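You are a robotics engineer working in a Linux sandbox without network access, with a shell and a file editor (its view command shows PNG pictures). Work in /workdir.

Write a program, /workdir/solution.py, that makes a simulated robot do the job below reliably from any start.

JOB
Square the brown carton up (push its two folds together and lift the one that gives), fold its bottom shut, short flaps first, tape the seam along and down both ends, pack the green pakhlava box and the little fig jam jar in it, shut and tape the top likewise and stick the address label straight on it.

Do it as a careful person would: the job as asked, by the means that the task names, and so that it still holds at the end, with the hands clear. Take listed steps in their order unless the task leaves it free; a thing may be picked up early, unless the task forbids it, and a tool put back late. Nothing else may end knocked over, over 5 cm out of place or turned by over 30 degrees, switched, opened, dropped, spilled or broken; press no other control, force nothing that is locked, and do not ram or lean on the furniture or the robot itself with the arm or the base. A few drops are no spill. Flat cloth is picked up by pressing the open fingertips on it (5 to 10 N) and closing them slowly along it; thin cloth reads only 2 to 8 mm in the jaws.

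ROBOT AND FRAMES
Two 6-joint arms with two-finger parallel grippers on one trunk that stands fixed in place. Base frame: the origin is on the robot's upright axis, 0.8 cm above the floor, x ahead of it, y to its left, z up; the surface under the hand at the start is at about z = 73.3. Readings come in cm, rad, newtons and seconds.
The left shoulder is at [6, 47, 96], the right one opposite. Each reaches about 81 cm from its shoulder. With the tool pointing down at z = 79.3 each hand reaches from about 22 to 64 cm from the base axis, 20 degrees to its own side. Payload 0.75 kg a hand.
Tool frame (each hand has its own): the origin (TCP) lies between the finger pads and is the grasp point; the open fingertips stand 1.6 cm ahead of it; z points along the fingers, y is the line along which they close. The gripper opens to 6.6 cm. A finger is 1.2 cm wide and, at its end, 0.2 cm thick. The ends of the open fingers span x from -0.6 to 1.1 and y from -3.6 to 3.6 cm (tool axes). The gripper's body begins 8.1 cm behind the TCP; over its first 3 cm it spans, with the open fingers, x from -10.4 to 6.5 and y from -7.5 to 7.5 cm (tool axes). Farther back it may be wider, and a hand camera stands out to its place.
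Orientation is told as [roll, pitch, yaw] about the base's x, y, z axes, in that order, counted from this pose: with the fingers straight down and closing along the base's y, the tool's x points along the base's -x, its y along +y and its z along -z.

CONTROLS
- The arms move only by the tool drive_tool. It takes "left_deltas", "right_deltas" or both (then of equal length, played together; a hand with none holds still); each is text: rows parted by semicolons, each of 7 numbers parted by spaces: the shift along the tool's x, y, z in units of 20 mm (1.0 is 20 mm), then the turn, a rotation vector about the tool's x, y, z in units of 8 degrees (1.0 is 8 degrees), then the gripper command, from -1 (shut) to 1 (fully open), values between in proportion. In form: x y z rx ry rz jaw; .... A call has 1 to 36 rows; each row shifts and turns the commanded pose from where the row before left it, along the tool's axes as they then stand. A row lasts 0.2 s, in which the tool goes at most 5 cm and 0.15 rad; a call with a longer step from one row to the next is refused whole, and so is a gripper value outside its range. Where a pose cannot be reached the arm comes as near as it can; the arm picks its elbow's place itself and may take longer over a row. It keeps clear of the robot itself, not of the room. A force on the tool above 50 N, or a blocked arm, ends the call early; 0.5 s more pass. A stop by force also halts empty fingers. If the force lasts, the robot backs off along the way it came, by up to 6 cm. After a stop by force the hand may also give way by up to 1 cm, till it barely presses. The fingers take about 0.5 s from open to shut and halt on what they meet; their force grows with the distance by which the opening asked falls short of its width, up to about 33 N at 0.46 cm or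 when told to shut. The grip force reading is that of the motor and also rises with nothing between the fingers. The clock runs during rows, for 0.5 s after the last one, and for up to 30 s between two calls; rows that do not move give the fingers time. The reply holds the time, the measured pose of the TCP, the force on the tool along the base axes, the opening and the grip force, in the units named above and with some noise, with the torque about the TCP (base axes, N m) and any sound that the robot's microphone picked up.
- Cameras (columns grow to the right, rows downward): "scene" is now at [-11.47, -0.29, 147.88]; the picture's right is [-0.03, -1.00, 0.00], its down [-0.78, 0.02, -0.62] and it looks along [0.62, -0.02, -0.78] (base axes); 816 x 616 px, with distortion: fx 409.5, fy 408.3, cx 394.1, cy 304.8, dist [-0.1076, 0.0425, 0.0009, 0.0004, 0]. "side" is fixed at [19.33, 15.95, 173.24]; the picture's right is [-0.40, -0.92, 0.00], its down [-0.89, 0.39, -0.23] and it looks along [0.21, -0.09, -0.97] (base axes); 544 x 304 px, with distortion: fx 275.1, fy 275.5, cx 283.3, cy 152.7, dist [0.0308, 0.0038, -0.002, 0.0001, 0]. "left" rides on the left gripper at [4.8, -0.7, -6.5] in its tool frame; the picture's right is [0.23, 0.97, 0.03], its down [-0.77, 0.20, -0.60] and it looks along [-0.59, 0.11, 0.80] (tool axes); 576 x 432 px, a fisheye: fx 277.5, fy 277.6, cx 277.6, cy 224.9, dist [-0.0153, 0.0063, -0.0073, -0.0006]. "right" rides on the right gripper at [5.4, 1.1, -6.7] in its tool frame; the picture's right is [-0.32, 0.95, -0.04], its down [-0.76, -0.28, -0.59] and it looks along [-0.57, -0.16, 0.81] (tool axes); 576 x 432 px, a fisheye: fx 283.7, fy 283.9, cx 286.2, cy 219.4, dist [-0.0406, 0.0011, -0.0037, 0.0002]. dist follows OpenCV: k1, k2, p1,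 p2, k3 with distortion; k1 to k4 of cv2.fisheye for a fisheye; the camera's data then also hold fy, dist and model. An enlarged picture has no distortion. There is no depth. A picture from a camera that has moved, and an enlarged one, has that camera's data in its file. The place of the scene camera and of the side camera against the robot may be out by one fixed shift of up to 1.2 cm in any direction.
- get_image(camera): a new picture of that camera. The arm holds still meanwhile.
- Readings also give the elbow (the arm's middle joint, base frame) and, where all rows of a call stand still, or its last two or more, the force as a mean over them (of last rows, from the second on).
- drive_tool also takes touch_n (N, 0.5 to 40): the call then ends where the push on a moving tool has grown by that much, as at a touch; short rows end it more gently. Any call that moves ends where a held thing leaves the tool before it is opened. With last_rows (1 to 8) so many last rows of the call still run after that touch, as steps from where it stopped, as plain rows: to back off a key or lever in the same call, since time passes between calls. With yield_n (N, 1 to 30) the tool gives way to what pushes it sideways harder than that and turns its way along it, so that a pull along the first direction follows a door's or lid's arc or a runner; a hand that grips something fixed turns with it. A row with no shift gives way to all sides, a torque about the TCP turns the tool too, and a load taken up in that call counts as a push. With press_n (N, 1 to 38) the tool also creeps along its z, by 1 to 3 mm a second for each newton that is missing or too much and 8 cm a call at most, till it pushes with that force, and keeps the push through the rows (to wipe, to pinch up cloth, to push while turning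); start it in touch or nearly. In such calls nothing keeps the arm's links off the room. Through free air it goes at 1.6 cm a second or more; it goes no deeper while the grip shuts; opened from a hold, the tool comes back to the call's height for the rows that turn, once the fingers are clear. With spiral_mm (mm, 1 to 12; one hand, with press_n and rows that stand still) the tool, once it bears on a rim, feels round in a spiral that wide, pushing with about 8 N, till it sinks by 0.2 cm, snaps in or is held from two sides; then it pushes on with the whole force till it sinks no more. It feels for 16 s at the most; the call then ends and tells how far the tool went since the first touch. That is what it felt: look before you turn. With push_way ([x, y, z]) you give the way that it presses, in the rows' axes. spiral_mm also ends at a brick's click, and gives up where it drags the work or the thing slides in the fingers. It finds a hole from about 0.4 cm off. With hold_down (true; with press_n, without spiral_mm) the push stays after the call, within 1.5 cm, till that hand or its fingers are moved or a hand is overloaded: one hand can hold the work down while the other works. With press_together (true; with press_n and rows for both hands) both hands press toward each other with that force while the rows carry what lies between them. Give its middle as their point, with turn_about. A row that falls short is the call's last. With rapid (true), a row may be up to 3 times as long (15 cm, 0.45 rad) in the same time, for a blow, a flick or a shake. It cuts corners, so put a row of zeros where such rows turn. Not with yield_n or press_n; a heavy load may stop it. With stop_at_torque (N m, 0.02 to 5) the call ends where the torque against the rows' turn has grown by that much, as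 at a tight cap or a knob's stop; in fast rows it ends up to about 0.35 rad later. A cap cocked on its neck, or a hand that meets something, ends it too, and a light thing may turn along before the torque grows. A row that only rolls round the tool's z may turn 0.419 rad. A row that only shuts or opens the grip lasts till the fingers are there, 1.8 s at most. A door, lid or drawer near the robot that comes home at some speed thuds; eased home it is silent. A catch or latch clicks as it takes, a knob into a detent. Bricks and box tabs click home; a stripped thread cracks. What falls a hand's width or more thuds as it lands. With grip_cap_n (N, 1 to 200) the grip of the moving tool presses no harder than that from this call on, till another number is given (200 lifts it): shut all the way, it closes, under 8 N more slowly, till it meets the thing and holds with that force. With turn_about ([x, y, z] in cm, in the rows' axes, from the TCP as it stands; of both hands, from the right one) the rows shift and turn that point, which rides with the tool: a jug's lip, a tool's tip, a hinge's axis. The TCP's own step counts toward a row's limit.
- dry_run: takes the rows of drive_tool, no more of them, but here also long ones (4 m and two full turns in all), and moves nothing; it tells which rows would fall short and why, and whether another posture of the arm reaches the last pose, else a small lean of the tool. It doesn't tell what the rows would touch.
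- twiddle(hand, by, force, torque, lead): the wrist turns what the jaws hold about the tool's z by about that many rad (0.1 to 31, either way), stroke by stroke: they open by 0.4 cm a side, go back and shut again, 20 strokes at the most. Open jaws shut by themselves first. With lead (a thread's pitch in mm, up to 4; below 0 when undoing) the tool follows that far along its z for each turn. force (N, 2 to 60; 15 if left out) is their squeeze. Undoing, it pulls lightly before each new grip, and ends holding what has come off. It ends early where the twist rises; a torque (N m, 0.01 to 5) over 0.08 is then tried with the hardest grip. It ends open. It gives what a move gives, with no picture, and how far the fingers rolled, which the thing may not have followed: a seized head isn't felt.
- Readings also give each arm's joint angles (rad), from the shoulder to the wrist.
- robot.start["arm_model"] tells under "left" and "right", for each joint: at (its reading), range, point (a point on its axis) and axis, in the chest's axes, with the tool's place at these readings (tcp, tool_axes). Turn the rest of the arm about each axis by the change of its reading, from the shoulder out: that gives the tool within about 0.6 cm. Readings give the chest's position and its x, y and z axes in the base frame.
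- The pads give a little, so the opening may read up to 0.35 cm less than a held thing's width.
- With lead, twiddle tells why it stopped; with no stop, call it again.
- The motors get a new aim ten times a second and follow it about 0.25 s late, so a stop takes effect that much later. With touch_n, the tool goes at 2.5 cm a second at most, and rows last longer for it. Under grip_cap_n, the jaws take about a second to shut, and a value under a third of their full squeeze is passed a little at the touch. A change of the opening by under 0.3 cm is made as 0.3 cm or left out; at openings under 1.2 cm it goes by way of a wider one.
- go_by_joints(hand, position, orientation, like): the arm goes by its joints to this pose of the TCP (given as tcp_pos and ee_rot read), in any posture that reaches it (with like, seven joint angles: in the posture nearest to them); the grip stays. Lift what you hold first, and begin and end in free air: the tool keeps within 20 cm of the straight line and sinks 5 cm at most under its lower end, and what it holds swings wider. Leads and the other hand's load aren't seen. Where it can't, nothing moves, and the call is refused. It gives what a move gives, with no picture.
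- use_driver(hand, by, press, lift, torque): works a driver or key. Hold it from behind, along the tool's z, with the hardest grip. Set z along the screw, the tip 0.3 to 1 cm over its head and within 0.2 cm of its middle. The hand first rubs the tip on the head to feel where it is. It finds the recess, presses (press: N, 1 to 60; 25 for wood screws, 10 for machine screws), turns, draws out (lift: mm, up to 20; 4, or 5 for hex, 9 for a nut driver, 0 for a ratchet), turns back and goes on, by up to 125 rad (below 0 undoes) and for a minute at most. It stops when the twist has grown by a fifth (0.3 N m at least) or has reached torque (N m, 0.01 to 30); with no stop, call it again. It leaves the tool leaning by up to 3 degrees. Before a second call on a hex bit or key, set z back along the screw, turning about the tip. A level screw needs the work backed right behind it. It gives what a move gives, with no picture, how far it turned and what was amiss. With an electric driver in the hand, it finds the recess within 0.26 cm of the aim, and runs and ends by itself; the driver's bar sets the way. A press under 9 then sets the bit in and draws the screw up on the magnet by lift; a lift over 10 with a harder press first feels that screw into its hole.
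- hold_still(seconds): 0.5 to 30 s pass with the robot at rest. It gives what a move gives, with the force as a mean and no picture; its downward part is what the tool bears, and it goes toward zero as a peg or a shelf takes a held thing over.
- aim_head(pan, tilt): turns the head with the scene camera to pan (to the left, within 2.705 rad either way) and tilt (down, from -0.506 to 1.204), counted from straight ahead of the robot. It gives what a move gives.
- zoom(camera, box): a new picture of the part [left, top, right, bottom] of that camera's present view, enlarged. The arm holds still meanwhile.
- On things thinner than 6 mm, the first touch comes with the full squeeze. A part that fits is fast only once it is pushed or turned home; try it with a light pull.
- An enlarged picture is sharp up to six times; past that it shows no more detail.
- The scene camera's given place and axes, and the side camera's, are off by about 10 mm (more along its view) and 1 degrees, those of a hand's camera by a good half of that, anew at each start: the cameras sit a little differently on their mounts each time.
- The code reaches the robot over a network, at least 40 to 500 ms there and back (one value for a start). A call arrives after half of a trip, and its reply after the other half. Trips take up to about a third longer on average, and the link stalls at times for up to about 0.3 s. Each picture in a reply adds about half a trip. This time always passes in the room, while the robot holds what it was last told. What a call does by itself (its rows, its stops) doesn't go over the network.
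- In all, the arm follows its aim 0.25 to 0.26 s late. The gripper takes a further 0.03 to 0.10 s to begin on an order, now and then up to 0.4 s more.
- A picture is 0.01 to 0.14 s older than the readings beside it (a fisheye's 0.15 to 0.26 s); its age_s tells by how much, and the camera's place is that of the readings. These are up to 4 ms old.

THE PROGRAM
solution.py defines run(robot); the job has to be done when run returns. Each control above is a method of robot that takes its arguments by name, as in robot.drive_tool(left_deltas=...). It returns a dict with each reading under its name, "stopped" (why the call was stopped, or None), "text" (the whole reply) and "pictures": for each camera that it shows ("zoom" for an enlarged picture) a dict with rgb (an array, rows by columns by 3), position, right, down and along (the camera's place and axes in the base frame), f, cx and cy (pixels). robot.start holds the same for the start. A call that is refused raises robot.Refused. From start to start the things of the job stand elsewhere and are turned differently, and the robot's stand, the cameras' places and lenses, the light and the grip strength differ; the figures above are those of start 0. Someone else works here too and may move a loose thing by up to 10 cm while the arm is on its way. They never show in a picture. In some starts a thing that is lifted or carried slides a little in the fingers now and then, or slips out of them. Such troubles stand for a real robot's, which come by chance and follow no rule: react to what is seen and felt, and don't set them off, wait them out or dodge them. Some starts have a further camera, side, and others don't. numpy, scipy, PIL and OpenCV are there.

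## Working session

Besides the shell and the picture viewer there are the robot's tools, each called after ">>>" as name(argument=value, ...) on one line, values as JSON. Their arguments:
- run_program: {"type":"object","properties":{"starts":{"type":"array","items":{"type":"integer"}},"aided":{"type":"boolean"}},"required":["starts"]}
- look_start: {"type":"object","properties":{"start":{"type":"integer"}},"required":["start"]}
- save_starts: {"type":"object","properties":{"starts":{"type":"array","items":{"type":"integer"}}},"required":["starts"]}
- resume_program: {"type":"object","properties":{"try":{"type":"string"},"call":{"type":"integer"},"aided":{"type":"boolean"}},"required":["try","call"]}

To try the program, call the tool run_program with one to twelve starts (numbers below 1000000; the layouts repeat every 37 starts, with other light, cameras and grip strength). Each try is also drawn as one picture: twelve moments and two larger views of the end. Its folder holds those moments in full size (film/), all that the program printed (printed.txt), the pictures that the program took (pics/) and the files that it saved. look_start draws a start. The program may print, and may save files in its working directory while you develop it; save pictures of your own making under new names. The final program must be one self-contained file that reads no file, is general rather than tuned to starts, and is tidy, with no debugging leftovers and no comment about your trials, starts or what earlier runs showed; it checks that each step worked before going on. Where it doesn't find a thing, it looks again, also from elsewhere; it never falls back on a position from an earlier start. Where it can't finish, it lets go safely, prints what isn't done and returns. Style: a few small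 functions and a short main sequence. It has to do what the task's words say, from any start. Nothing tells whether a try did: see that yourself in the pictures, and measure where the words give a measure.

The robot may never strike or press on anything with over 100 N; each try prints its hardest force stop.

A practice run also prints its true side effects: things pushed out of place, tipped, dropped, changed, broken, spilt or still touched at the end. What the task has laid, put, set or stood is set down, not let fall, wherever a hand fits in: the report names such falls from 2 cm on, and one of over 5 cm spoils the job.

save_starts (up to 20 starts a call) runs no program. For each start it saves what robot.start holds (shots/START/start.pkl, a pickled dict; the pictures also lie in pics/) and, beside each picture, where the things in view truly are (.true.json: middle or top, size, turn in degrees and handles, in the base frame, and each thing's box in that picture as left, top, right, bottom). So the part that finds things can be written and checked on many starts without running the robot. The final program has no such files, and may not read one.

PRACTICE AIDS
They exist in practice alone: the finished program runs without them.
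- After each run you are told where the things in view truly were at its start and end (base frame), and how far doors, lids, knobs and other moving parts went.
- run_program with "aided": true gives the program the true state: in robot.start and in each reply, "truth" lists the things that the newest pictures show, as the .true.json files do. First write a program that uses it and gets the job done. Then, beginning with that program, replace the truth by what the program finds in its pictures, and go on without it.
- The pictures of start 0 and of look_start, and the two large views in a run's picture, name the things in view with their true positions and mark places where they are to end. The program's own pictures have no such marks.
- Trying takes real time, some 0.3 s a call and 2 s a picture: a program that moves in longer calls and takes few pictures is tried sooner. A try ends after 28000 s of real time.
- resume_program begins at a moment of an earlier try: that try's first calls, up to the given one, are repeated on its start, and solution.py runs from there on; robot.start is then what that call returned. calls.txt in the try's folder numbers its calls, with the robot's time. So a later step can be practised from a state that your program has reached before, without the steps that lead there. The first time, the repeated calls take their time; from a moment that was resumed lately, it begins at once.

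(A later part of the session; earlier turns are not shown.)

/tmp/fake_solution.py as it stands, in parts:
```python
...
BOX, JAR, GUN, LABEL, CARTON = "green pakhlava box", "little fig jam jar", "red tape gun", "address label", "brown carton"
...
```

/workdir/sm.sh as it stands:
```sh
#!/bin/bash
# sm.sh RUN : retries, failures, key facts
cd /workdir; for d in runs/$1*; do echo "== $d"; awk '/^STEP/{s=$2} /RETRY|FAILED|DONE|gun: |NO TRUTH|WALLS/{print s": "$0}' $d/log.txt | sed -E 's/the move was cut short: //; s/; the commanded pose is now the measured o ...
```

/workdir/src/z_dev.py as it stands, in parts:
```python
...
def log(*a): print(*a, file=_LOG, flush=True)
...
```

>>> run_program(starts=[4,10,11,13,14,16,19,7], aided=true)

```text
start 4: the program ran to its end; ended at 155 s after 67 calls; force stops 0; side effects: none; picture: runs/073_start4/film.png
truly, at the start (base frame, cm): brown carton middle [44.1, -4.7, 73.7], turned -77.0 degrees; green pakhlava box middle [38.1, 22.9, 75.2], turned 15.0 degrees; brown carton inside top [39.7, -5.7, 81.3], turned -77.0 degrees; little fig jam jar middle [43.4, 16.3, 75.9], turned -79.0 degrees; address label middle [53.4, 21.8, 81.0], turned -97.0 degrees; label feeder middle [56.0, 21.5, 77.2], turned -97.0 degrees; brown carton left bottom flap middle [35.0, -3.1, 74.3], turned to 0.0 degrees (shut 90.0, open 0.0); brown carton front bottom flap middle [35.4, -6.7, 73.7], turned to 0.0 degrees (shut 90.0, open 0.0); brown carton left wall middle [43.3, -1.3, 74.3], turned to 2.0 degrees (shut 90.0, open 0.0); brown carton back bottom flap middle [38.7, -21.3, 74.6], turned to 0.0 degrees (shut 90.0, open 0.0); brown carton back wall middle [47.3, -19.4, 74.6], turned to 178.0 degrees (shut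 90.0, open 0.0); brown carton left top flap middle [51.6, 0.5, 74.3], turned to 0.0 degrees (shut 90.0, open 0.0); brown carton front top flap middle [52.8, -2.8, 73.7], turned to 0.0 degrees (shut 90.0, open 0.0); brown carton back top flap middle [56.0, -17.4, 74.6], turned to 0.0 degrees (shut 90.0, open 0.0)
truly, at the end (base frame, cm): brown carton middle [42.5, -1.6, 73.7], turned -77.0 degrees; green pakhlava box middle [38.1, 22.9, 75.2], turned 15.0 degrees; brown carton inside top [38.1, -2.6, 81.3], turned -77.0 degrees; little fig jam jar middle [43.4, 16.3, 75.9], turned -79.0 degrees; address label middle [53.4, 21.8, 81.0], turned -97.0 degrees; brown carton left wall middle [41.4, 3.2, 78.2], turned to 34.3 degrees (shut 90.0, open 0.0); brown carton left top flap middle [49.7, 5.0, 78.2], turned to 0.3 degrees (shut 90.0, open 0.0); brown carton left bottom flap middle [33.1, 1.3, 78.2], turned to 0.3 degrees (shut 90.0, open 0.0); brown carton back wall middle [45.2, -13.7, 82.5], turned to 145.7 degrees (shut 90.0, open 0.0); brown carton right wall middle [46.3, -18.5, 77.9], turned to 34.3 degrees (shut 90.0, open 0.0); brown carton back top flap middle [53.9, -11.7, 82.5], turned to 0.2 degrees (shut 90.0, open 0.0); brown carton right top flap middle [54.6, -16.6, 77.9], turned to 0.5 degrees (shut 90.0, open 0.0); brown carton back bottom flap middle [36.6, -15.7, 82.5], turned to 0.1 degrees (shut 90.0, open 0.0); brown carton right bottom flap middle [38.0, -20.4, 77.9], turned to 0.3 degrees (shut 90.0, open 0.0); brown carton front top flap middle [51.1, 0.3, 73.7], turned to 0.3 degrees (shut 90.0, open 0.0); brown carton front bottom flap middle [33.8, -3.6, 73.7], turned to 0.2 degrees (shut 90.0, open 0.0)
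truly, parts that move: brown carton left bottom flap turns from 90 (shut) to 0 (open) degrees: 0 at the start, 0 to 0.3 on the way, 0.3 at the end; brown carton front bottom flap turns from 90 (shut) to 0 (open) degrees: 0 at the start, 0 to 0.2 on the way, 0.2 at the end; brown carton left wall turns from 90 (shut) to 0 (open) degrees: 2 at the start, 2 to 89.9 on the way, 34.3 at the end; brown carton back bottom flap turns from 90 (shut) to 0 (open) degrees: 0 at the start, 0 to 0.1 on the way, 0.1 at the end; brown carton back wall turns from 90 (shut) to 0 (open) degrees: 178 at the start, 90.1 to 178 on the way, 145.7 at the end; brown carton left top flap turns from 90 (shut) to 0 (open) degrees: 0 at the start, 0 to 0.3 on the way, 0.3 at the end; brown carton front top flap turns from 90 (shut) to 0 (open) degrees: 0 at the start, 0 to 0.3 on the way, 0.3 at the end; brown carton back top flap turns from 90 (shut) to 0 (open) degrees: 0 at the start, 0 to 0.2 on the way, 0.2 at the end

start 10: the program ran to its end; ended at 333 s after 143 calls; force stops 0; side effects: pc carton back bottom is still touched; pc carton front bottom is still touched; pc gun is still touched; picture: runs/073_start10/film.png
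truly, at the start (base frame, cm): brown carton middle [39.6, -3.4, 74.8], turned -69.0 degrees; green pakhlava box middle [35.1, 33.6, 76.3], turned -26.0 degrees; brown carton inside top [35.4, -5.0, 82.5], turned -69.0 degrees; little fig jam jar middle [33.6, 25.4, 77.3], turned -101.0 degrees; address label middle [53.6, 29.5, 82.2], turned -85.0 degrees; brown carton left bottom flap middle [30.4, -3.1, 75.5], turned to 0.0 degrees (shut 90.0, open 0.0); brown carton front bottom flap middle [31.3, -6.6, 74.8], turned to 0.0 degrees (shut 90.0, open 0.0); brown carton left wall middle [38.4, -0.1, 75.5], turned to 2.0 degrees (shut 90.0, open 0.0); label feeder middle [56.2, 29.7, 78.4], turned -85.0 degrees; brown carton back bottom flap middle [36.6, -20.6, 75.7], turned to 0.0 degrees (shut 90.0, open 0.0); brown carton back wall middle [44.9, -17.5, 75.7], turned to 178.0 degrees (shut 90.0, open 0.0); brown carton left top flap middle [46.3, 2.8, 75.5], turned to 0.0 degrees (shut 90.0, open 0.0); brown carton front top flap middle [47.9, -0.3, 74.8], turned to 0.0 degrees (shut 90.0, open 0.0); brown carton back top flap middle [53.2, -14.3, 75.7], turned to 0.0 degrees (shut 90.0, open 0.0)
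truly, at the end (base frame, cm): brown carton middle [33.6, -13.3, 87.3], turned -57.0 degrees; green pakhlava box middle [35.1, 33.6, 76.3], turned -26.0 degrees; brown carton inside top [40.0, -9.1, 91.8], turned -57.0 degrees; little fig jam jar middle [33.6, 25.4, 77.3], turned -101.0 degrees; address label middle [53.6, 29.5, 82.2], turned -85.0 degrees; brown carton left bottom flap middle [36.0, -2.9, 92.0], turned to 90.0 degrees (shut 90.0, open 0.0); red tape gun middle [40.6, -9.0, 108.7], turned -57.0 degrees; brown carton back bottom flap middle [43.3, -7.0, 92.4], turned to 90.3 degrees (shut 90.0, open 0.0); brown carton left wall middle [34.0, 0.3, 87.3], turned to 90.1 degrees (shut 90.0, open 0.0); brown carton front bottom flap middle [36.8, -11.2, 92.4], turned to 90.3 degrees (shut 90.0, open 0.0); brown carton back wall middle [46.5, -4.9, 87.3], turned to 89.9 degrees (shut 90.0, open 0.0); brown carton right bottom flap middle [44.1, -15.3, 92.0], turned to 90.0 degrees (shut 90.0, open 0.0); brown carton left top flap middle [34.0, 0.3, 78.8], turned to -0.0 degrees (shut 90.0, open 0.0); brown carton back top flap middle [46.5, -4.9, 78.4], turned to 0.5 degrees (shut 90.0, open 0.0); brown carton front top flap middle [33.9, -13.2, 78.4], turned to 4.3 degrees (shut 90.0, open 0.0); brown carton right wall middle [46.2, -18.5, 87.4], turned to 90.1 degrees (shut 90.0, open 0.0)
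truly, parts that move: brown carton left bottom flap turns from 90 (shut) to 0 (open) degrees: 0 at the start, 0 to 115.6 on the way, 90 at the end; brown carton front bottom flap turns from 90 (shut) to 0 (open) degrees: 0 at the start, -3.1 to 90.3 on the way, 90.3 at the end; brown carton left wall turns from 90 (shut) to 0 (open) degrees: 2 at the start, 2 to 135 on the way, 90.1 at the end; brown carton back bottom flap turns from 90 (shut) to 0 (open) degrees: 0 at the start, -3.8 to 90.3 on the way, 90.3 at the end; brown carton back wall turns from 90 (shut) to 0 (open) degrees: 178 at the start, 45 to 178 on the way, 89.9 at the end; brown carton left top flap turns from 90 (shut) to 0 (open) degrees: 0 at the start, 0 to 0 on the way, -0 at the end; brown carton front top flap turns from 90 (shut) to 0 (open) degrees: 0 at the start, -5.8 to 5.6 on the way, 4.3 at the end; brown carton back top flap turns from 90 (shut) to 0 (open) degrees: 0 at the start, -0.3 to 9.1 on the way, 0.5 at the end

start 11: the program ran to its end; ended at 739 s after 352 calls; force stops 0; side effects: pc gun is still touched; picture: runs/073_start11/film.png
truly, at the start (base frame, cm): brown carton middle [46.3, -9.0, 73.3], turned -101.0 degrees; green pakhlava box middle [44.0, 29.9, 74.7], turned -10.0 degrees; brown carton inside top [41.9, -8.1, 81.0], turned -101.0 degrees; little fig jam jar middle [44.6, 20.8, 75.6], turned -114.0 degrees; address label middle [59.9, 21.0, 80.6], turned -87.0 degrees; brown carton left bottom flap middle [38.7, -3.9, 73.9], turned to 0.0 degrees (shut 90.0, open 0.0); brown carton front bottom flap middle [37.6, -7.2, 73.3], turned to 0.0 degrees (shut 90.0, open 0.0); brown carton left wall middle [47.0, -5.5, 73.9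], turned to 2.0 degrees (shut 90.0, open 0.0); brown carton back bottom flap middle [34.6, -21.9, 74.2], turned to 0.0 degrees (shut 90.0, open 0.0); brown carton back wall middle [43.3, -23.7, 74.2], turned to 178.0 degrees (shut 90.0, open 0.0); brown carton left top flap middle [55.3, -7.2, 73.9], turned to 0.0 degrees (shut 90.0, open 0.0); label feeder middle [62.5, 21.1, 76.9], turned -87.0 degrees; brown carton front top flap middle [55.0, -10.7, 73.3], turned to 0.0 degrees (shut 90.0, open 0.0); brown carton back top flap middle [52.0, -25.4, 74.2], turned to 0.0 degrees (shut 90.0, open 0.0)
truly, at the end (base frame, cm): brown carton middle [46.6, -3.4, 78.4], turned -57.0 degrees; green pakhlava box middle [38.3, -5.1, 75.4], turned -55.0 degrees; brown carton inside top [40.2, -7.7, 73.9], turned -57.0 degrees; little fig jam jar middle [44.1, -13.5, 76.4], turned -131.0 degrees; address label middle [59.9, 21.0, 80.6], turned -87.0 degrees; red tape gun middle [35.0, -9.7, 111.6], turned -58.0 degrees; brown carton left top flap middle [36.0, -1.5, 83.0], turned to 90.0 degrees (shut 90.0, open 0.0); brown carton front top flap middle [43.4, -5.5, 83.4], turned to 90.3 degrees (shut 90.0, open 0.0); brown carton left wall middle [34.0, 1.7, 78.4], turned to 90.5 degrees (shut 90.0, open 0.0); brown carton back top flap middle [36.9, -9.7, 83.4], turned to 90.3 degrees (shut 90.0, open 0.0); brown carton right top flap middle [44.2, -13.7, 83.0], turned to 90.0 degrees (shut 90.0, open 0.0); brown carton left bottom flap middle [36.0, -1.5, 73.7], turned to 89.7 degrees (shut 90.0, open 0.0); brown carton front bottom flap middle [43.4, -5.5, 73.3], turned to 90.0 degrees (shut 90.0, open 0.0); brown carton back wall middle [33.7, -11.8, 78.4], turned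 to 89.5 degrees (shut 90.0, open 0.0); label feeder middle [62.5, 21.1, 76.9], turned -87.0 degrees; brown carton back bottom flap middle [36.9, -9.7, 73.3], turned to 90.0 degrees (shut 90.0, open 0.0)
truly, parts that move: brown carton left bottom flap turns from 90 (shut) to 0 (open) degrees: 0 at the start, 0 to 116.6 on the way, 89.7 at the end; brown carton front bottom flap turns from 90 (shut) to 0 (open) degrees: 0 at the start, -1.1 to 90.3 on the way, 90 at the end; brown carton left wall turns from 90 (shut) to 0 (open) degrees: 2 at the start, 2 to 135 on the way, 90.5 at the end; brown carton back bottom flap turns from 90 (shut) to 0 (open) degrees: 0 at the start, -0.9 to 90.3 on the way, 90 at the end; brown carton back wall turns from 90 (shut) to 0 (open) degrees: 178 at the start, 45 to 178 on the way, 89.5 at the end; brown carton left top flap turns from 90 (shut) to 0 (open) degrees: 0 at the start, 0 to 118.6 on the way, 90 at the end; brown carton front top flap turns from 90 (shut) to 0 (open) degrees: 0 at the start, -34.1 to 90.4 on the way, 90.3 at the end; brown carton back top flap turns from 90 (shut) to 0 (open) degrees: 0 at the start, -35.4 to 90.3 on the way, 90.3 at the end

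start 13: the program ran to its end; ended at 754 s after 351 calls; force stops 0; side effects: pc sweets broken; picture: runs/073_start13/film.png
truly, at the start (base frame, cm): brown carton middle [47.1, -12.5, 74.9], turned -80.0 degrees; green pakhlava box middle [45.2, 28.7, 76.5], turned -8.0 degrees; brown carton inside top [42.7, -13.3, 82.6], turned -80.0 degrees; little fig jam jar middle [46.3, 12.4, 77.3], turned -118.0 degrees; address label middle [58.4, 23.8, 82.2], turned -89.0 degrees; brown carton left bottom flap middle [38.1, -10.6, 75.6], turned to 0.0 degrees (shut 90.0, open 0.0); brown carton front bottom flap middle [38.4, -14.1, 74.9], turned to 0.0 degrees (shut 90.0, open 0.0); brown carton left wall middle [46.5, -9.1, 75.6], turned to 2.0 degrees (shut 90.0, open 0.0); brown carton back bottom flap middle [41.0, -28.9, 75.8], turned to 0.0 degrees (shut 90.0, open 0.0); brown carton left top flap middle [54.9, -7.6, 75.6], turned to 0.0 degrees (shut 90.0, open 0.0); brown carton back wall middle [49.8, -27.3, 75.8], turned to 178.0 degrees (shut 90.0, open 0.0); brown carton front top flap middle [55.9, -11.0, 74.9], turned to 0.0 degrees (shut 90.0, open 0.0); brown carton back top flap middle [58.5, -25.7, 75.8], turned to 0.0 degrees (shut 90.0, open 0.0); label feeder middle [61.0, 23.8, 78.5], turned -89.0 degrees
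truly, at the end (base frame, cm): brown carton middle [45.5, -0.6, 80.0], turned -49.0 degrees; green pakhlava box middle [37.9, -3.0, 76.6], turned -49.0 degrees; brown carton inside top [39.7, -5.6, 75.5], turned -49.0 degrees; little fig jam jar middle [44.5, -10.8, 78.0], turned -65.0 degrees; address label middle [41.7, -3.8, 85.3], turned -139.0 degrees; brown carton right top flap middle [44.4, -11.1, 84.6], turned to 90.0 degrees (shut 90.0, open 0.0); label feeder middle [61.0, 23.8, 78.5], turned -89.0 degrees; brown carton right wall middle [46.9, -14.0, 80.0], turned to 90.5 degrees (shut 90.0, open 0.0); red tape gun middle [56.1, -51.2, 77.6], turned -14.0 degrees; brown carton back top flap middle [36.6, -8.0, 85.0], turned to 90.3 degrees (shut 90.0, open 0.0); brown carton left top flap middle [34.8, 0.1, 84.6], turned to 90.0 degrees (shut 90.0, open 0.0); brown carton back wall middle [33.7, -10.5, 80.0], turned to 89.5 degrees (shut 90.0, open 0.0); brown carton left wall middle [32.3, 3.0, 80.0], turned to 90.5 degrees (shut 90.0, open 0.0); brown carton front top flap middle [42.6, -3.1, 85.0], turned to 90.3 degrees (shut 90.0, open 0.0); brown carton back bottom flap middle [36.6, -8.0, 74.9], turned to 90.0 degrees (shut 90.0, open 0.0)
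truly, parts that move: brown carton left bottom flap turns from 90 (shut) to 0 (open) degrees: 0 at the start, 0 to 117.4 on the way, 89.7 at the end; brown carton front bottom flap turns from 90 (shut) to 0 (open) degrees: 0 at the start, -0.5 to 90.3 on the way, 90 at the end; brown carton left wall turns from 90 (shut) to 0 (open) degrees: 2 at the start, 2 to 135 on the way, 90.5 at the end; brown carton back bottom flap turns from 90 (shut) to 0 (open) degrees: 0 at the start, -0.6 to 90.3 on the way, 90 at the end; brown carton left top flap turns from 90 (shut) to 0 (open) degrees: 0 at the start, 0 to 116.5 on the way, 90 at the end; brown carton back wall turns from 90 (shut) to 0 (open) degrees: 178 at the start, 45 to 178 on the way, 89.5 at the end; brown carton front top flap turns from 90 (shut) to 0 (open) degrees: 0 at the start, -37.8 to 90.3 on the way, 90.3 at the end; brown carton back top flap turns from 90 (shut) to 0 (open) degrees: 0 at the start, -37.1 to 90.3 on the way, 90.3 at the end

start 14: the program ran to its end; ended at 358 s after 179 calls; force stops 0; side effects: none; picture: runs/073_start14/film.png
truly, at the start (base frame, cm): brown carton middle [39.8, -10.5, 75.1], turned -86.0 degrees; green pakhlava box middle [32.1, 34.8, 76.6], turned -40.0 degrees; brown carton inside top [35.3, -10.8, 82.8], turned -86.0 degrees; little fig jam jar middle [36.2, 17.4, 77.6], turned -115.0 degrees; address label middle [49.2, 23.6, 82.5], turned -67.0 degrees; brown carton left bottom flap middle [31.0, -7.6, 75.8], turned to 0.0 degrees (shut 90.0, open 0.0); brown carton left wall middle [39.5, -7.0, 75.8], turned to 2.0 degrees (shut 90.0, open 0.0); brown carton front bottom flap middle [30.9, -11.2, 75.1], turned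 to 0.0 degrees (shut 90.0, open 0.0); brown carton left top flap middle [48.0, -6.3, 75.8], turned to 0.0 degrees (shut 90.0, open 0.0); brown carton front top flap middle [48.6, -9.8, 75.1], turned to 0.0 degrees (shut 90.0, open 0.0); brown carton back bottom flap middle [32.1, -26.1, 76.0], turned to 0.0 degrees (shut 90.0, open 0.0); brown carton back wall middle [40.9, -25.4, 76.0], turned to 178.0 degrees (shut 90.0, open 0.0); brown carton back top flap middle [49.8, -24.7, 76.0], turned to 0.0 degrees (shut 90.0, open 0.0); label feeder middle [51.6, 24.6, 78.7], turned -67.0 degrees; carton leaflet middle [76.3, 0.2, 88.2], turned -85.0 degrees
truly, at the end (base frame, cm): brown carton middle [28.5, -17.7, 87.6], turned -52.0 degrees; green pakhlava box middle [32.1, 34.8, 76.6], turned -40.0 degrees; brown carton inside top [34.6, -13.0, 92.0], turned -52.0 degrees; little fig jam jar middle [36.2, 17.4, 77.6], turned -115.0 degrees; address label middle [49.2, 23.6, 82.5], turned -67.0 degrees; brown carton right wall middle [41.4, -21.9, 87.6], turned to 90.0 degrees (shut 90.0, open 0.0); brown carton left wall middle [27.8, -4.1, 87.6], turned to 90.0 degrees (shut 90.0, open 0.0); brown carton right bottom flap middle [39.1, -18.8, 92.3], turned to 90.0 degrees (shut 90.0, open 0.0); brown carton left bottom flap middle [30.1, -7.2, 92.3], turned to 90.0 degrees (shut 90.0, open 0.0); brown carton right top flap middle [41.4, -21.9, 79.1], turned to 0.0 degrees (shut 90.0, open 0.0); brown carton left top flap middle [27.8, -4.1, 79.1], turned to -0.0 degrees (shut 90.0, open 0.0); brown carton front bottom flap middle [31.5, -15.4, 92.6], turned to 90.3 degrees (shut 90.0, open 0.0); brown carton back bottom flap middle [37.7, -10.6, 92.6], turned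 to 90.3 degrees (shut 90.0, open 0.0); brown carton back wall middle [40.7, -8.3, 87.6], turned to 90.0 degrees (shut 90.0, open 0.0); red tape gun middle [52.2, -48.1, 77.8], turned 69.0 degrees; brown carton front top flap middle [28.5, -17.7, 78.7], turned to 0.6 degrees (shut 90.0, open 0.0)
truly, parts that move: brown carton left bottom flap turns from 90 (shut) to 0 (open) degrees: 0 at the start, 0 to 117.8 on the way, 90 at the end; brown carton left wall turns from 90 (shut) to 0 (open) degrees: 2 at the start, 2 to 135 on the way, 90 at the end; brown carton front bottom flap turns from 90 (shut) to 0 (open) degrees: 0 at the start, -3.9 to 90.3 on the way, 90.3 at the end; brown carton left top flap turns from 90 (shut) to 0 (open) degrees: 0 at the start, 0 to 0 on the way, -0 at the end; brown carton front top flap turns from 90 (shut) to 0 (open) degrees: 0 at the start, 0 to 3.5 on the way, 0.6 at the end; brown carton back bottom flap turns from 90 (shut) to 0 (open) degrees: 0 at the start, 0 to 90.3 on the way, 90.3 at the end; brown carton back wall turns from 90 (shut) to 0 (open) degrees: 178 at the start, 45 to 178 on the way, 90 at the end; brown carton back top flap turns from 90 (shut) to 0 (open) degrees: 0 at the start, -1.9 to 1.3 on the way, -0.5 at the end

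start 16: the program ran to its end; ended at 331 s after 158 calls; force stops 6, the hardest at 50 N; side effects: pc gun is still touched; picture: runs/073_start16/film.png
truly, at the start (base frame, cm): brown carton middle [36.6, -17.8, 75.1], turned -86.0 degrees; green pakhlava box middle [38.4, 21.8, 76.7], turned -22.0 degrees; brown carton inside top [32.2, -18.2, 82.8], turned -86.0 degrees; little fig jam jar middle [36.1, 7.7, 77.5], turned -101.0 degrees; address label middle [52.0, 14.7, 82.5], turned -96.0 degrees; brown carton left wall middle [36.3, -14.3, 75.8], turned to 2.0 degrees (shut 90.0, open 0.0); brown carton left top flap middle [44.8, -13.7, 75.8], turned to 0.0 degrees (shut 90.0, open 0.0); brown carton left bottom flap middle [27.9, -15.0, 75.8], turned to 0.0 degrees (shut 90.0, open 0.0); brown carton front top flap middle [45.5, -17.1, 75.1], turned to 0.0 degrees (shut 90.0, open 0.0); brown carton front bottom flap middle [27.7, -18.5, 75.1], turned to 0.0 degrees (shut 90.0, open 0.0); brown carton back wall middle [37.8, -32.8, 76.1], turned to 178.0 degrees (shut 90.0, open 0.0); brown carton back top flap middle [46.6, -32.1, 76.1], turned to 0.0 degrees (shut 90.0, open 0.0); brown carton back bottom flap middle [28.9, -33.5, 76.1], turned to 0.0 degrees (shut 90.0, open 0.0); carton leaflet middle [72.2, -20.8, 88.2], turned -96.0 degrees; red tape gun middle [39.6, -53.7, 77.9], turned 61.0 degrees; label feeder middle [54.6, 14.4, 78.7], turned -96.0 degrees
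truly, at the end (base frame, cm): brown carton middle [34.5, -10.3, 87.6], turned -50.0 degrees; green pakhlava box middle [38.4, 21.8, 76.7], turned -22.0 degrees; brown carton inside top [40.4, -5.3, 92.1], turned -50.0 degrees; little fig jam jar middle [34.5, 10.0, 77.5], turned -98.0 degrees; address label middle [52.0, 14.7, 82.5], turned -96.0 degrees; red tape gun middle [22.5, 14.8, 100.7], turned -45.0 degrees; brown carton left wall middle [33.2, 3.3, 87.6], turned to 90.1 degrees (shut 90.0, open 0.0); brown carton left bottom flap middle [35.6, 0.3, 92.3], turned to 90.0 degrees (shut 90.0, open 0.0); brown carton left top flap middle [33.2, 3.2, 79.1], turned to 0.9 degrees (shut 90.0, open 0.0); brown carton front bottom flap middle [37.4, -7.8, 92.7], turned to 90.3 degrees (shut 90.0, open 0.0); brown carton back bottom flap middle [43.3, -2.8, 92.7], turned to 90.3 degrees (shut 90.0, open 0.0); brown carton back wall middle [46.2, -0.4, 87.6], turned to 89.9 degrees (shut 90.0, open 0.0); brown carton front top flap middle [34.5, -10.2, 78.7], turned to 0.9 degrees (shut 90.0, open 0.0); brown carton back top flap middle [46.2, -0.4, 78.7], turned to -0.0 degrees (shut 90.0, open 0.0); brown carton right bottom flap middle [45.1, -11.0, 92.3], turned to 90.0 degrees (shut 90.0, open 0.0); label feeder middle [54.6, 14.4, 78.7], turned -96.0 degrees
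truly, parts that move: brown carton left wall turns from 90 (shut) to 0 (open) degrees: 2 at the start, 2 to 135 on the way, 90.1 at the end; brown carton left top flap turns from 90 (shut) to 0 (open) degrees: 0 at the start, 0 to 0.9 on the way, 0.9 at the end; brown carton left bottom flap turns from 90 (shut) to 0 (open) degrees: 0 at the start, 0 to 113.3 on the way, 90 at the end; brown carton front top flap turns from 90 (shut) to 0 (open) degrees: 0 at the start, -4.5 to 1.2 on the way, 0.9 at the end; brown carton front bottom flap turns from 90 (shut) to 0 (open) degrees: 0 at the start, 0 to 90.3 on the way, 90.3 at the end; brown carton back wall turns from 90 (shut) to 0 (open) degrees: 178 at the start, 45 to 178 on the way, 89.9 at the end; brown carton back top flap turns from 90 (shut) to 0 (open) degrees: 0 at the start, -0.1 to 6 on the way, -0 at the end; brown carton back bottom flap turns from 90 (shut) to 0 (open) degrees: 0 at the start, -0.5 to 90.3 on the way, 90.3 at the end

start 19: the program ran to its end; ended at 775 s after 370 calls; force stops 2, the hardest at 50 N; side effects: pc gun is still touched; picture: runs/073_start19/film.png
truly, at the start (base frame, cm): brown carton middle [35.8, -1.9, 73.4], turned -77.0 degrees; green pakhlava box middle [32.8, 35.6, 74.9], turned -9.0 degrees; brown carton inside top [31.4, -2.9, 81.1], turned -77.0 degrees; little fig jam jar middle [37.6, 24.9, 75.8], turned -67.0 degrees; address label middle [49.4, 33.5, 80.7], turned -84.0 degrees; brown carton left bottom flap middle [26.7, -0.4, 74.1], turned to 0.0 degrees (shut 90.0, open 0.0); brown carton front bottom flap middle [27.1, -3.9, 73.4], turned to 0.0 degrees (shut 90.0, open 0.0); brown carton left wall middle [35.0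, 1.5, 74.1], turned to 2.0 degrees (shut 90.0, open 0.0); brown carton left top flap middle [43.3, 3.5, 74.1], turned to 0.0 degrees (shut 90.0, open 0.0); brown carton back bottom flap middle [30.5, -18.5, 74.3], turned to 0.0 degrees (shut 90.0, open 0.0); brown carton front top flap middle [44.4, 0.1, 73.4], turned to 0.0 degrees (shut 90.0, open 0.0); brown carton back wall middle [39.2, -16.5, 74.3], turned to 178.0 degrees (shut 90.0, open 0.0); label feeder middle [51.9, 33.7, 77.0], turned -84.0 degrees; brown carton back top flap middle [47.8, -14.5, 74.3], turned to 0.0 degrees (shut 90.0, open 0.0)
truly, at the end (base frame, cm): brown carton middle [49.3, -1.1, 78.5], turned -51.0 degrees; green pakhlava box middle [40.7, -2.4, 75.6], turned -51.0 degrees; brown carton inside top [43.4, -5.8, 74.0], turned -51.0 degrees; little fig jam jar middle [47.1, -10.4, 76.5], turned -80.0 degrees; address label middle [49.4, 33.5, 80.7], turned -84.0 degrees; red tape gun middle [40.7, -10.1, 112.7], turned -45.0 degrees; brown carton left top flap middle [38.8, -0.1, 83.1], turned to 90.0 degrees (shut 90.0, open 0.0); brown carton front top flap middle [46.4, -3.4, 83.5], turned to 90.3 degrees (shut 90.0, open 0.0); brown carton left wall middle [36.4, 2.9, 78.5], turned to 89.9 degrees (shut 90.0, open 0.0); brown carton back top flap middle [40.3, -8.3, 83.5], turned to 90.3 degrees (shut 90.0, open 0.0); brown carton right top flap middle [47.9, -11.6, 83.1], turned to 90.0 degrees (shut 90.0, open 0.0); brown carton left bottom flap middle [38.8, -0.1, 73.8], turned to 89.7 degrees (shut 90.0, open 0.0); brown carton front bottom flap middle [46.4, -3.4, 73.4], turned to 90.0 degrees (shut 90.0, open 0.0); brown carton back wall middle [37.3, -10.7, 78.5],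 turned to 90.1 degrees (shut 90.0, open 0.0); label feeder middle [51.9, 33.7, 77.0], turned -84.0 degrees; brown carton back bottom flap middle [40.3, -8.3, 73.4], turned to 90.0 degrees (shut 90.0, open 0.0)
truly, parts that move: brown carton left bottom flap turns from 90 (shut) to 0 (open) degrees: 0 at the start, 0 to 113.3 on the way, 89.7 at the end; brown carton front bottom flap turns from 90 (shut) to 0 (open) degrees: 0 at the start, 0 to 90.3 on the way, 90 at the end; brown carton left wall turns from 90 (shut) to 0 (open) degrees: 2 at the start, 2 to 135 on the way, 89.9 at the end; brown carton left top flap turns from 90 (shut) to 0 (open) degrees: 0 at the start, 0 to 112.1 on the way, 90 at the end; brown carton back bottom flap turns from 90 (shut) to 0 (open) degrees: 0 at the start, -0.3 to 90.3 on the way, 90 at the end; brown carton front top flap turns from 90 (shut) to 0 (open) degrees: 0 at the start, -35.7 to 90.3 on the way, 90.3 at the end; brown carton back wall turns from 90 (shut) to 0 (open) degrees: 178 at the start, 45 to 178 on the way, 90.1 at the end; brown carton back top flap turns from 90 (shut) to 0 (open) degrees: 0 at the start, -32.8 to 90.3 on the way, 90.3 at the end

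start 7: the program ran to its end; ended at 916 s after 363 calls; force stops 1, the hardest at 50 N; side effects: pc gun is still touched; picture: runs/073_start7/film.png
truly, at the start (base frame, cm): brown carton middle [40.5, -2.7, 73.3], turned -82.0 degrees; green pakhlava box middle [43.0, 35.0, 74.8], turned -2.0 degrees; brown carton inside top [36.1, -3.3, 81.0], turned -82.0 degrees; little fig jam jar middle [39.4, 21.6, 75.8], turned -87.0 degrees; address label middle [59.7, 35.5, 80.6], turned -117.0 degrees; brown carton left bottom flap middle [31.6, -0.4, 74.0], turned to 0.0 degrees (shut 90.0, open 0.0); brown carton front bottom flap middle [31.7, -3.9, 73.3], turned to 0.0 degrees (shut 90.0, open 0.0); brown carton left wall middle [40.0, 0.7, 74.0], turned to 2.0 degrees (shut 90.0, open 0.0); brown carton back bottom flap middle [33.7, -18.8, 74.2], turned to 0.0 degrees (shut 90.0, open 0.0); brown carton back wall middle [42.5, -17.6, 74.2], turned to 178.0 degrees (shut 90.0, open 0.0); brown carton left top flap middle [48.4, 1.9, 74.0], turned to 0.0 degrees (shut 90.0, open 0.0); brown carton front top flap middle [49.3, -1.5, 73.3], turned to 0.0 degrees (shut 90.0, open 0.0); brown carton back top flap middle [51.3, -16.4, 74.2], turned to 0.0 degrees (shut 90.0, open 0.0); label feeder middle [62.0, 34.3, 76.9], turned -117.0 degrees
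truly, at the end (base frame, cm): brown carton middle [49.5, -3.1, 78.4], turned -57.0 degrees; green pakhlava box middle [41.4, -3.7, 75.5], turned -56.0 degrees; brown carton inside top [43.1, -7.3, 73.9], turned -57.0 degrees; little fig jam jar middle [47.2, -12.6, 76.5], turned -101.0 degrees; address label middle [59.7, 35.5, 80.6], turned -117.0 degrees; red tape gun middle [39.1, -10.3, 111.5], turned -66.0 degrees; brown carton left top flap middle [39.0, -1.1, 83.0], turned to 90.0 degrees (shut 90.0, open 0.0); brown carton front top flap middle [46.3, -5.2, 83.4], turned to 90.3 degrees (shut 90.0, open 0.0); brown carton left wall middle [36.9, 2.2, 78.4], turned to 90.5 degrees (shut 90.0, open 0.0); brown carton back top flap middle [39.8, -9.3, 83.4], turned to 90.3 degrees (shut 90.0, open 0.0); brown carton right top flap middle [47.1, -13.4, 83.0], turned to 90.0 degrees (shut 90.0, open 0.0); brown carton left bottom flap middle [39.0, -1.1, 73.7], turned to 89.7 degrees (shut 90.0, open 0.0); brown carton front bottom flap middle [46.3, -5.2, 73.3], turned to 90.0 degrees (shut 90.0, open 0.0); brown carton back wall middle [36.6, -11.3, 78.4], turned to 89.5 degrees (shut 90.0, open 0.0); brown carton back bottom flap middle [39.8, -9.3, 73.3], turned to 90.0 degrees (shut 90.0, open 0.0); brown carton right wall middle [49.2, -16.6, 78.4], turned to 90.5 degrees (shut 90.0, open 0.0)
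truly, parts that move: brown carton left bottom flap turns from 90 (shut) to 0 (open) degrees: 0 at the start, 0 to 118.1 on the way, 89.7 at the end; brown carton front bottom flap turns from 90 (shut) to 0 (open) degrees: 0 at the start, -2.5 to 90.3 on the way, 90 at the end; brown carton left wall turns from 90 (shut) to 0 (open) degrees: 2 at the start, 2 to 135 on the way, 90.5 at the end; brown carton back bottom flap turns from 90 (shut) to 0 (open) degrees: 0 at the start, -2.3 to 90.3 on the way, 90 at the end; brown carton back wall turns from 90 (shut) to 0 (open) degrees: 178 at the start, 45 to 178 on the way, 89.5 at the end; brown carton left top flap turns from 90 (shut) to 0 (open) degrees: 0 at the start, 0 to 114.7 on the way, 90 at the end; brown carton front top flap turns from 90 (shut) to 0 (open) degrees: 0 at the start, -37.6 to 90.3 on the way, 90.3 at the end; brown carton back top flap turns from 90 (shut) to 0 (open) degrees: 0 at the start, -36 to 90.3 on the way, 90.3 at the end
```

```bash
cd /workdir && W=130 ./sm.sh 073 | grep -v "NO TRUTH\|FAILED.*Trouble(Trouble"; cat > tl.sh <<'E'
#!/bin/bash
# tl.sh RUN_startN STEP [n passes] : compact taping log
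cd /workdir; sed -n "/STEP $2 /,/STEP [^$2]/p" runs/$1/log.txt | awk -v N=${3:-1} '/gun: roller/{n++; if(n<=N) print} n<=N && /roll:/{h=$0; sub(/.* w[0-9.]+ ?/,"",h); gsub(/heard: |,/,"",h); gsub(/rip/,"r",h); w=$8; f=$7} n<=N && /^    roller/{print "  "$2, "q="$4, "dq5="gensub(/.*,/,"",1,$6), f, w, substr(h,1,50)} n<=N && /RETRY/{print substr($0,1,60)} n>0 && n<=N && /CARTON/{print "  C",$3,$5}'
E
chmod +x tl.sh; which gawk mawk
```

```text
== runs/073_start10
btape: gun: roller off 0.2,8.8,1.3 grip -3.1,-2.4,1.6
btape: RETRY a pose was out of reach
btape: FAILED btape OutOfReach('a pose was out of reach') [('attempt', 1059), ('back_off', 1045), ('grip', 408), ('play', 316), ('
== runs/073_start11
btape: gun: roller off -0.1,2.8,-0.2 grip -3.0,-1.6,1.2
btape: RETRY the tape did not run out all the way
btape: gun: roller off -2.5,-1.8,-0.0 grip -3.4,-1.6,1.1
ttape: gun: roller off -0.1,1.9,0.1 grip -2.8,-1.7,1.4
ttape: RETRY the tape did not run out all the way
ttape: gun: roller off -1.2,0.6,-0.3 grip -2.9,-1.6,1.4
ttape: RETRY the tape did not run out all the way
ttape: gun: roller off -0.2,-0.5,-0.1 grip -3.1,-1.6,1.3
ttape: RETRY the tape did not run out all the way
== runs/073_start13
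btape: gun: roller off -0.5,1.9,0.3 grip -2.5,-1.6,1.3
box: RETRY the fingers missed the green pakhlava box
ttape: gun: roller off -0.6,0.6,0.1 grip -2.7,-1.5,1.3
ttape: RETRY the tape did not run out all the way
ttape: gun: roller off -0.9,-0.0,-0.1 grip -2.8,-1.5,1.2
end: DONE 350 t=754
== runs/073_start14
btape: gun: roller off -0.6,8.6,0.8 grip -3.1,-1.6,0.0
t2: RETRY a pose was out of reach
t2: RETRY a pose was out of reach
t2: RETRY a pose was out of reach
t2: FAILED t2 Trouble(OutOfReach('a pose was out of reach')) [('attempt', 1060)]
== runs/073_start16
btape: gun: roller off -0.3,1.6,0.4 grip -2.4,-1.8,1.6
btape: RETRY stopped in row 35 (right hand): the force on the tool passed its limit at 50 N 
btape: RETRY stopped in row 5 (right hand): the force on the tool passed its limit at 50 N 
btape: RETRY stopped in row 4 (right hand): the force on the tool passed its limit at 50 N 
== runs/073_start19
room: RETRY stopped in row 5 (right hand): the held thing left the tool
btape: gun: roller off 1.3,0.5,0.7 grip -2.5,-2.7,1.5
ttape: gun: roller off 1.2,0.6,0.6 grip -2.6,-2.6,1.6
ttape: RETRY stopped in row 6 (right hand): the force on the tool passed its limit at 50 N 
ttape: gun: roller off 2.7,1.0,0.3 grip -2.7,-2.8,1.5
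ttape: RETRY stopped in row 5 (right hand): the force on the tool passed its limit at 50 N 
ttape: gun: roller off -2.7,0.1,0.2 grip -2.4,-2.8,1.4
ttape: RETRY the tape did not run out all the way
== runs/073_start4
square: FAILED square RuntimeError('collapsed') [('attempt', 1055), ('square_up', 775), ('find', 1140)]
== runs/073_start7
btape: gun: roller off 0.7,0.7,0.6 grip -2.4,-2.2,1.8
btape: RETRY the tape did not run out all the way
btape: gun: roller off -0.6,-0.5,-0.3 grip -2.7,-2.1,1.7
ttape: gun: roller off 0.8,0.7,0.6 grip -2.4,-2.2,1.7
ttape: RETRY the tape did not run out all the way
ttape: gun: roller off -0.7,-1.3,0.1 grip -2.4,-2.1,1.7
ttape: RETRY stopped in row 7 (right hand): the force on the tool passed its limit at 50 N 
ttape: gun: roller off -0.0,-0.6,-0.0 grip -2.5,-2.2,1.7
ttape: RETRY the tape did not run out all the way
/bin/gawkwhich: no mawk in (/usr/local/sbin:/usr/local/bin:/usr/sbin:/usr/bin:/sbin:/bin)
```

```bash
cd /workdir && cat > tl.sh <<'E'
#!/bin/bash
# tl.sh RUN_startN STEP [n passes] : compact taping log
cd /workdir; echo "= $1 $2"; awk -v S=$2 -v N=${3:-1} '/^STEP/{on=($2==S)} !on{next} /gun: roller/{n++} n<=N && /roll:/{h=$0; sub(/.* w[0-9.]+ ?/,"",h); gsub(/heard: |,/,"",h); gsub(/rip ?/,"r",h); w=$8; f=$7} n<=N && /^    roller/{print "  "$2, gensub(/.*,/,"t",1,$6), (w=="w2.2"?"":w), substr(h,1,30)} n<=N && /RETRY/{print substr($0,1,40)} n>0 && n<=N && /CARTON/ && $5!~/^-?0.0,-?0.0/{print "  C",$3,$5}' runs/$1/log.txt | tr '\n' '|' | tr -s ' '; echo
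E
for s in 11 13 7 19; do ./tl.sh 073_start$s btape;  ./tl.sh 073_start$s ttape 2; done; for s in 10 14 16; do ./tl.sh 073_start$s btape; done
```

```text
= 073_start11 btape
 12.1,0.1,-4.3 t-6.0 r| 10.7,0.0,-0.2 t-2.7 w2.3 rr| 1.3,0.9,0.7 t0.0 w2.3 | -13.4,-0.4,-2.8 t4.9 w2.3 rrsnap r| -12.9,-0.3,-5.8 t3.7 w2.3 | -12.3,-0.5,-5.0 t3.1 w2.4 snap|RETRY the tape did not run out all the w| C 41.0,-10.1,73.1/-55 -1.2,1.1,0.0/6|
= 073_start11 ttape
 12.3,-0.1,-4.2 t-3.2 r| 11.2,0.7,0.5 t-4.7 rr| 1.0,0.3,1.1 t-1.2 rrr| -13.1,-0.2,-1.4 t4.5 rrrrr| -12.9,-0.3,-4.9 t2.9 rsnap r|RETRY the tape did not run out all the w| C 41.1,-10.2,73.1/-56 -0.9,0.7,0.0/3| 11.6,0.0,-4.1 t-2.8 | 10.7,0.7,0.5 t-6.2 rr| 0.3,0.3,0.8 t0.4 rr| -13.9,-0.1,-1.4 t4.6 w2.3 rrrr| -13.9,-0.3,-5.2 t3.4 w2.3 rsnap r|RETRY the tape did not run out all the w| C 40.5,-9.0,73.1/-57 -1.2,0.1,0.0/-1|
= 073_start13 btape
 12.2,-0.1,-4.3 t-2.5 r| 11.4,0.2,0.2 t-5.0 r| 1.2,0.6,1.1 t-1.2 | -13.1,-0.2,-1.6 t4.3 rrrr| -13.1,-0.3,-4.9 t3.4 r| -12.4,-0.6,-5.0 t3.9 w2.3 snap| C 43.4,-9.8,74.7/-54 -1.0,0.3,0.0/1|
= 073_start13 ttape
 12.2,-0.1,-4.5 t-3.5 r| 11.5,0.5,0.3 t-5.3 r| 1.0,0.3,1.2 t-0.8 rrr| -13.3,-0.1,-1.5 t4.6 rrrrr| -13.1,-0.2,-5.2 t3.6 rsnap r|RETRY the tape did not run out all the w| C 42.5,-10.5,74.7/-55 -1.4,0.0,0.0/-1| 11.9,-0.1,-4.5 t-3.5 r| 11.4,0.5,0.2 t-5.0 r| 1.1,0.4,0.9 t0.2 rrrr| -13.6,-0.1,-1.9 t5.6 rrrr| -13.4,-0.3,-5.1 t3.5 r| -13.3,-0.3,-4.7 t5.0 w2.3 snap rsnap r| C 42.3,-9.7,74.7/-53 -0.8,0.2,0.0/2|
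= 073_start7 btape
 12.5,-0.1,-4.4 t-3.8 r| 7.7,0.8,1.4 t0.1 rr| 1.4,0.7,1.1 t-0.4 rrr| -13.4,-0.2,-0.2 t3.2 rrrr| -13.6,0.1,-0.6 t-4.5 | -13.4,0.1,-0.4 t0.2 | -13.1,0.4,-0.1 t1.9 | -12.8,0.8,0.0 t3.8 | -22.0,0.0,-2.1 t0.3 snap|RETRY the tape did not run out all the w| C 43.8,-8.0,73.1/-58 -1.5,0.2,0.0/-1|
= 073_start7 ttape
 12.6,-0.1,-4.4 t-3.0 r| 9.9,1.0,1.4 t-0.8 rr| 1.3,0.5,1.3 t-1.3 rrr| -13.6,-0.2,0.0 t3.3 rrrrr| -13.8,0.3,-0.3 t-3.9 | -13.6,0.5,-0.0 t0.4 | -13.1,1.1,0.2 t2.6 | -12.8,1.5,0.2 t4.2 | -22.0,-0.0,-2.0 t1.1 snap|RETRY the tape did not run out all the w| C 43.3,-8.0,73.1/-58 -1.2,0.1,0.0/0| 12.6,-0.0,-4.4 t-3.8 r| 11.6,0.9,1.1 t-3.4 rr| 1.7,0.5,1.3 t-2.5 rrr| -13.4,-0.2,-0.4 t3.6 rrrr| -13.5,0.2,-0.7 t-3.9 | -13.4,0.5,-0.2 t-0.0 | -13.1,0.9,0.0 t1.8 | -12.9,1.2,0.3 t3.0 | -22.1,-0.1,-2.0 t0.5 snap|RETRY stopped in row 7 (right hand): the| C 43.2,-7.5,73.1/-57 -0.5,0.1,0.0/1|
= 073_start19 btape
 12.3,-0.1,-4.6 t-3.1 r| 8.0,0.7,1.3 t-0.2 rr| 1.3,1.0,1.3 t0.8 rrrr| -9.5,0.7,0.2 t-0.2 w2.3 rrr| -9.0,1.1,-0.1 t-8.4 w2.3 r| -7.7,1.0,0.1 t-7.9 w2.3 r| -6.6,1.5,0.3 t-7.1 w2.3 | -5.7,1.8,0.4 t-7.5 w2.3 | -22.4,-0.2,-2.3 t1.4 w2.3 snap| C 40.3,-5.1,73.2/-58 -2.3,0.8,0.0/-1|
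= 073_start19 ttape
 12.1,-0.1,-4.3 t-2.8 r| 10.5,0.8,1.1 t-3.3 rr| 1.7,1.0,1.3 t-0.6 rrr| -11.4,0.4,-0.2 t0.6 w2.3 rrr| -9.5,1.3,0.0 t-7.6 w2.3 | -8.4,1.3,0.2 t-7.1 w2.3 r| -7.3,1.8,0.4 t-7.2 w2.3 | -6.2,2.1,0.4 t-7.3 w2.3 | -22.7,-0.3,-2.1 t1.1 w2.3 snap|RETRY stopped in row 6 (right hand): the| C 43.4,-7.5,73.2/-51 1.9,2.2,0.0/6| 13.0,-0.2,-4.4 t-3.7 w2.3 r| 8.2,0.9,1.1 t0.3 w2.3 rr| 2.1,0.5,1.5 t-2.7 w2.3 rrr| -10.7,-0.1,-1.2 t2.5 rrrrr| -10.8,0.1,-4.6 t2.2 snap r|RETRY stopped in row 5 (right hand): the| C 44.1,-7.6,73.2/-49 0.5,0.5,0.0/2|
= 073_start10 btape
 12.0,-0.3,-4.5 t-3.3 r| 10.6,0.3,0.5 t-1.8 rr| 2.4,1.0,1.4 t-0.2 rrr|RETRY a pose was out of reach|
= 073_start14 btape
 12.1,-0.6,-4.2 t-3.2 r| 11.0,-0.0,0.2 t-3.2 w2.3 r| 1.4,0.6,1.3 t-2.2 rrr| -13.5,-0.5,-1.2 t2.2 rrrr| -13.3,-0.5,-4.9 t1.8 r| -12.6,-0.7,-4.6 t3.3 w2.3 snap| C 34.6,-13.0,74.9/-52 -0.9,-0.2,0.0/2|
= 073_start16 btape
 12.2,0.0,-4.6 t-1.6 r| 9.8,1.0,1.6 t-0.9 rr| 1.1,0.8,1.0 t-0.4 rrr|RETRY stopped in row 35 (right hand): th| C 40.4,-5.3,75.0/-50 0.4,0.6,0.0/4|RETRY stopped in row 5 (right hand): the|RETRY stopped in row 4 (right hand): the|
```

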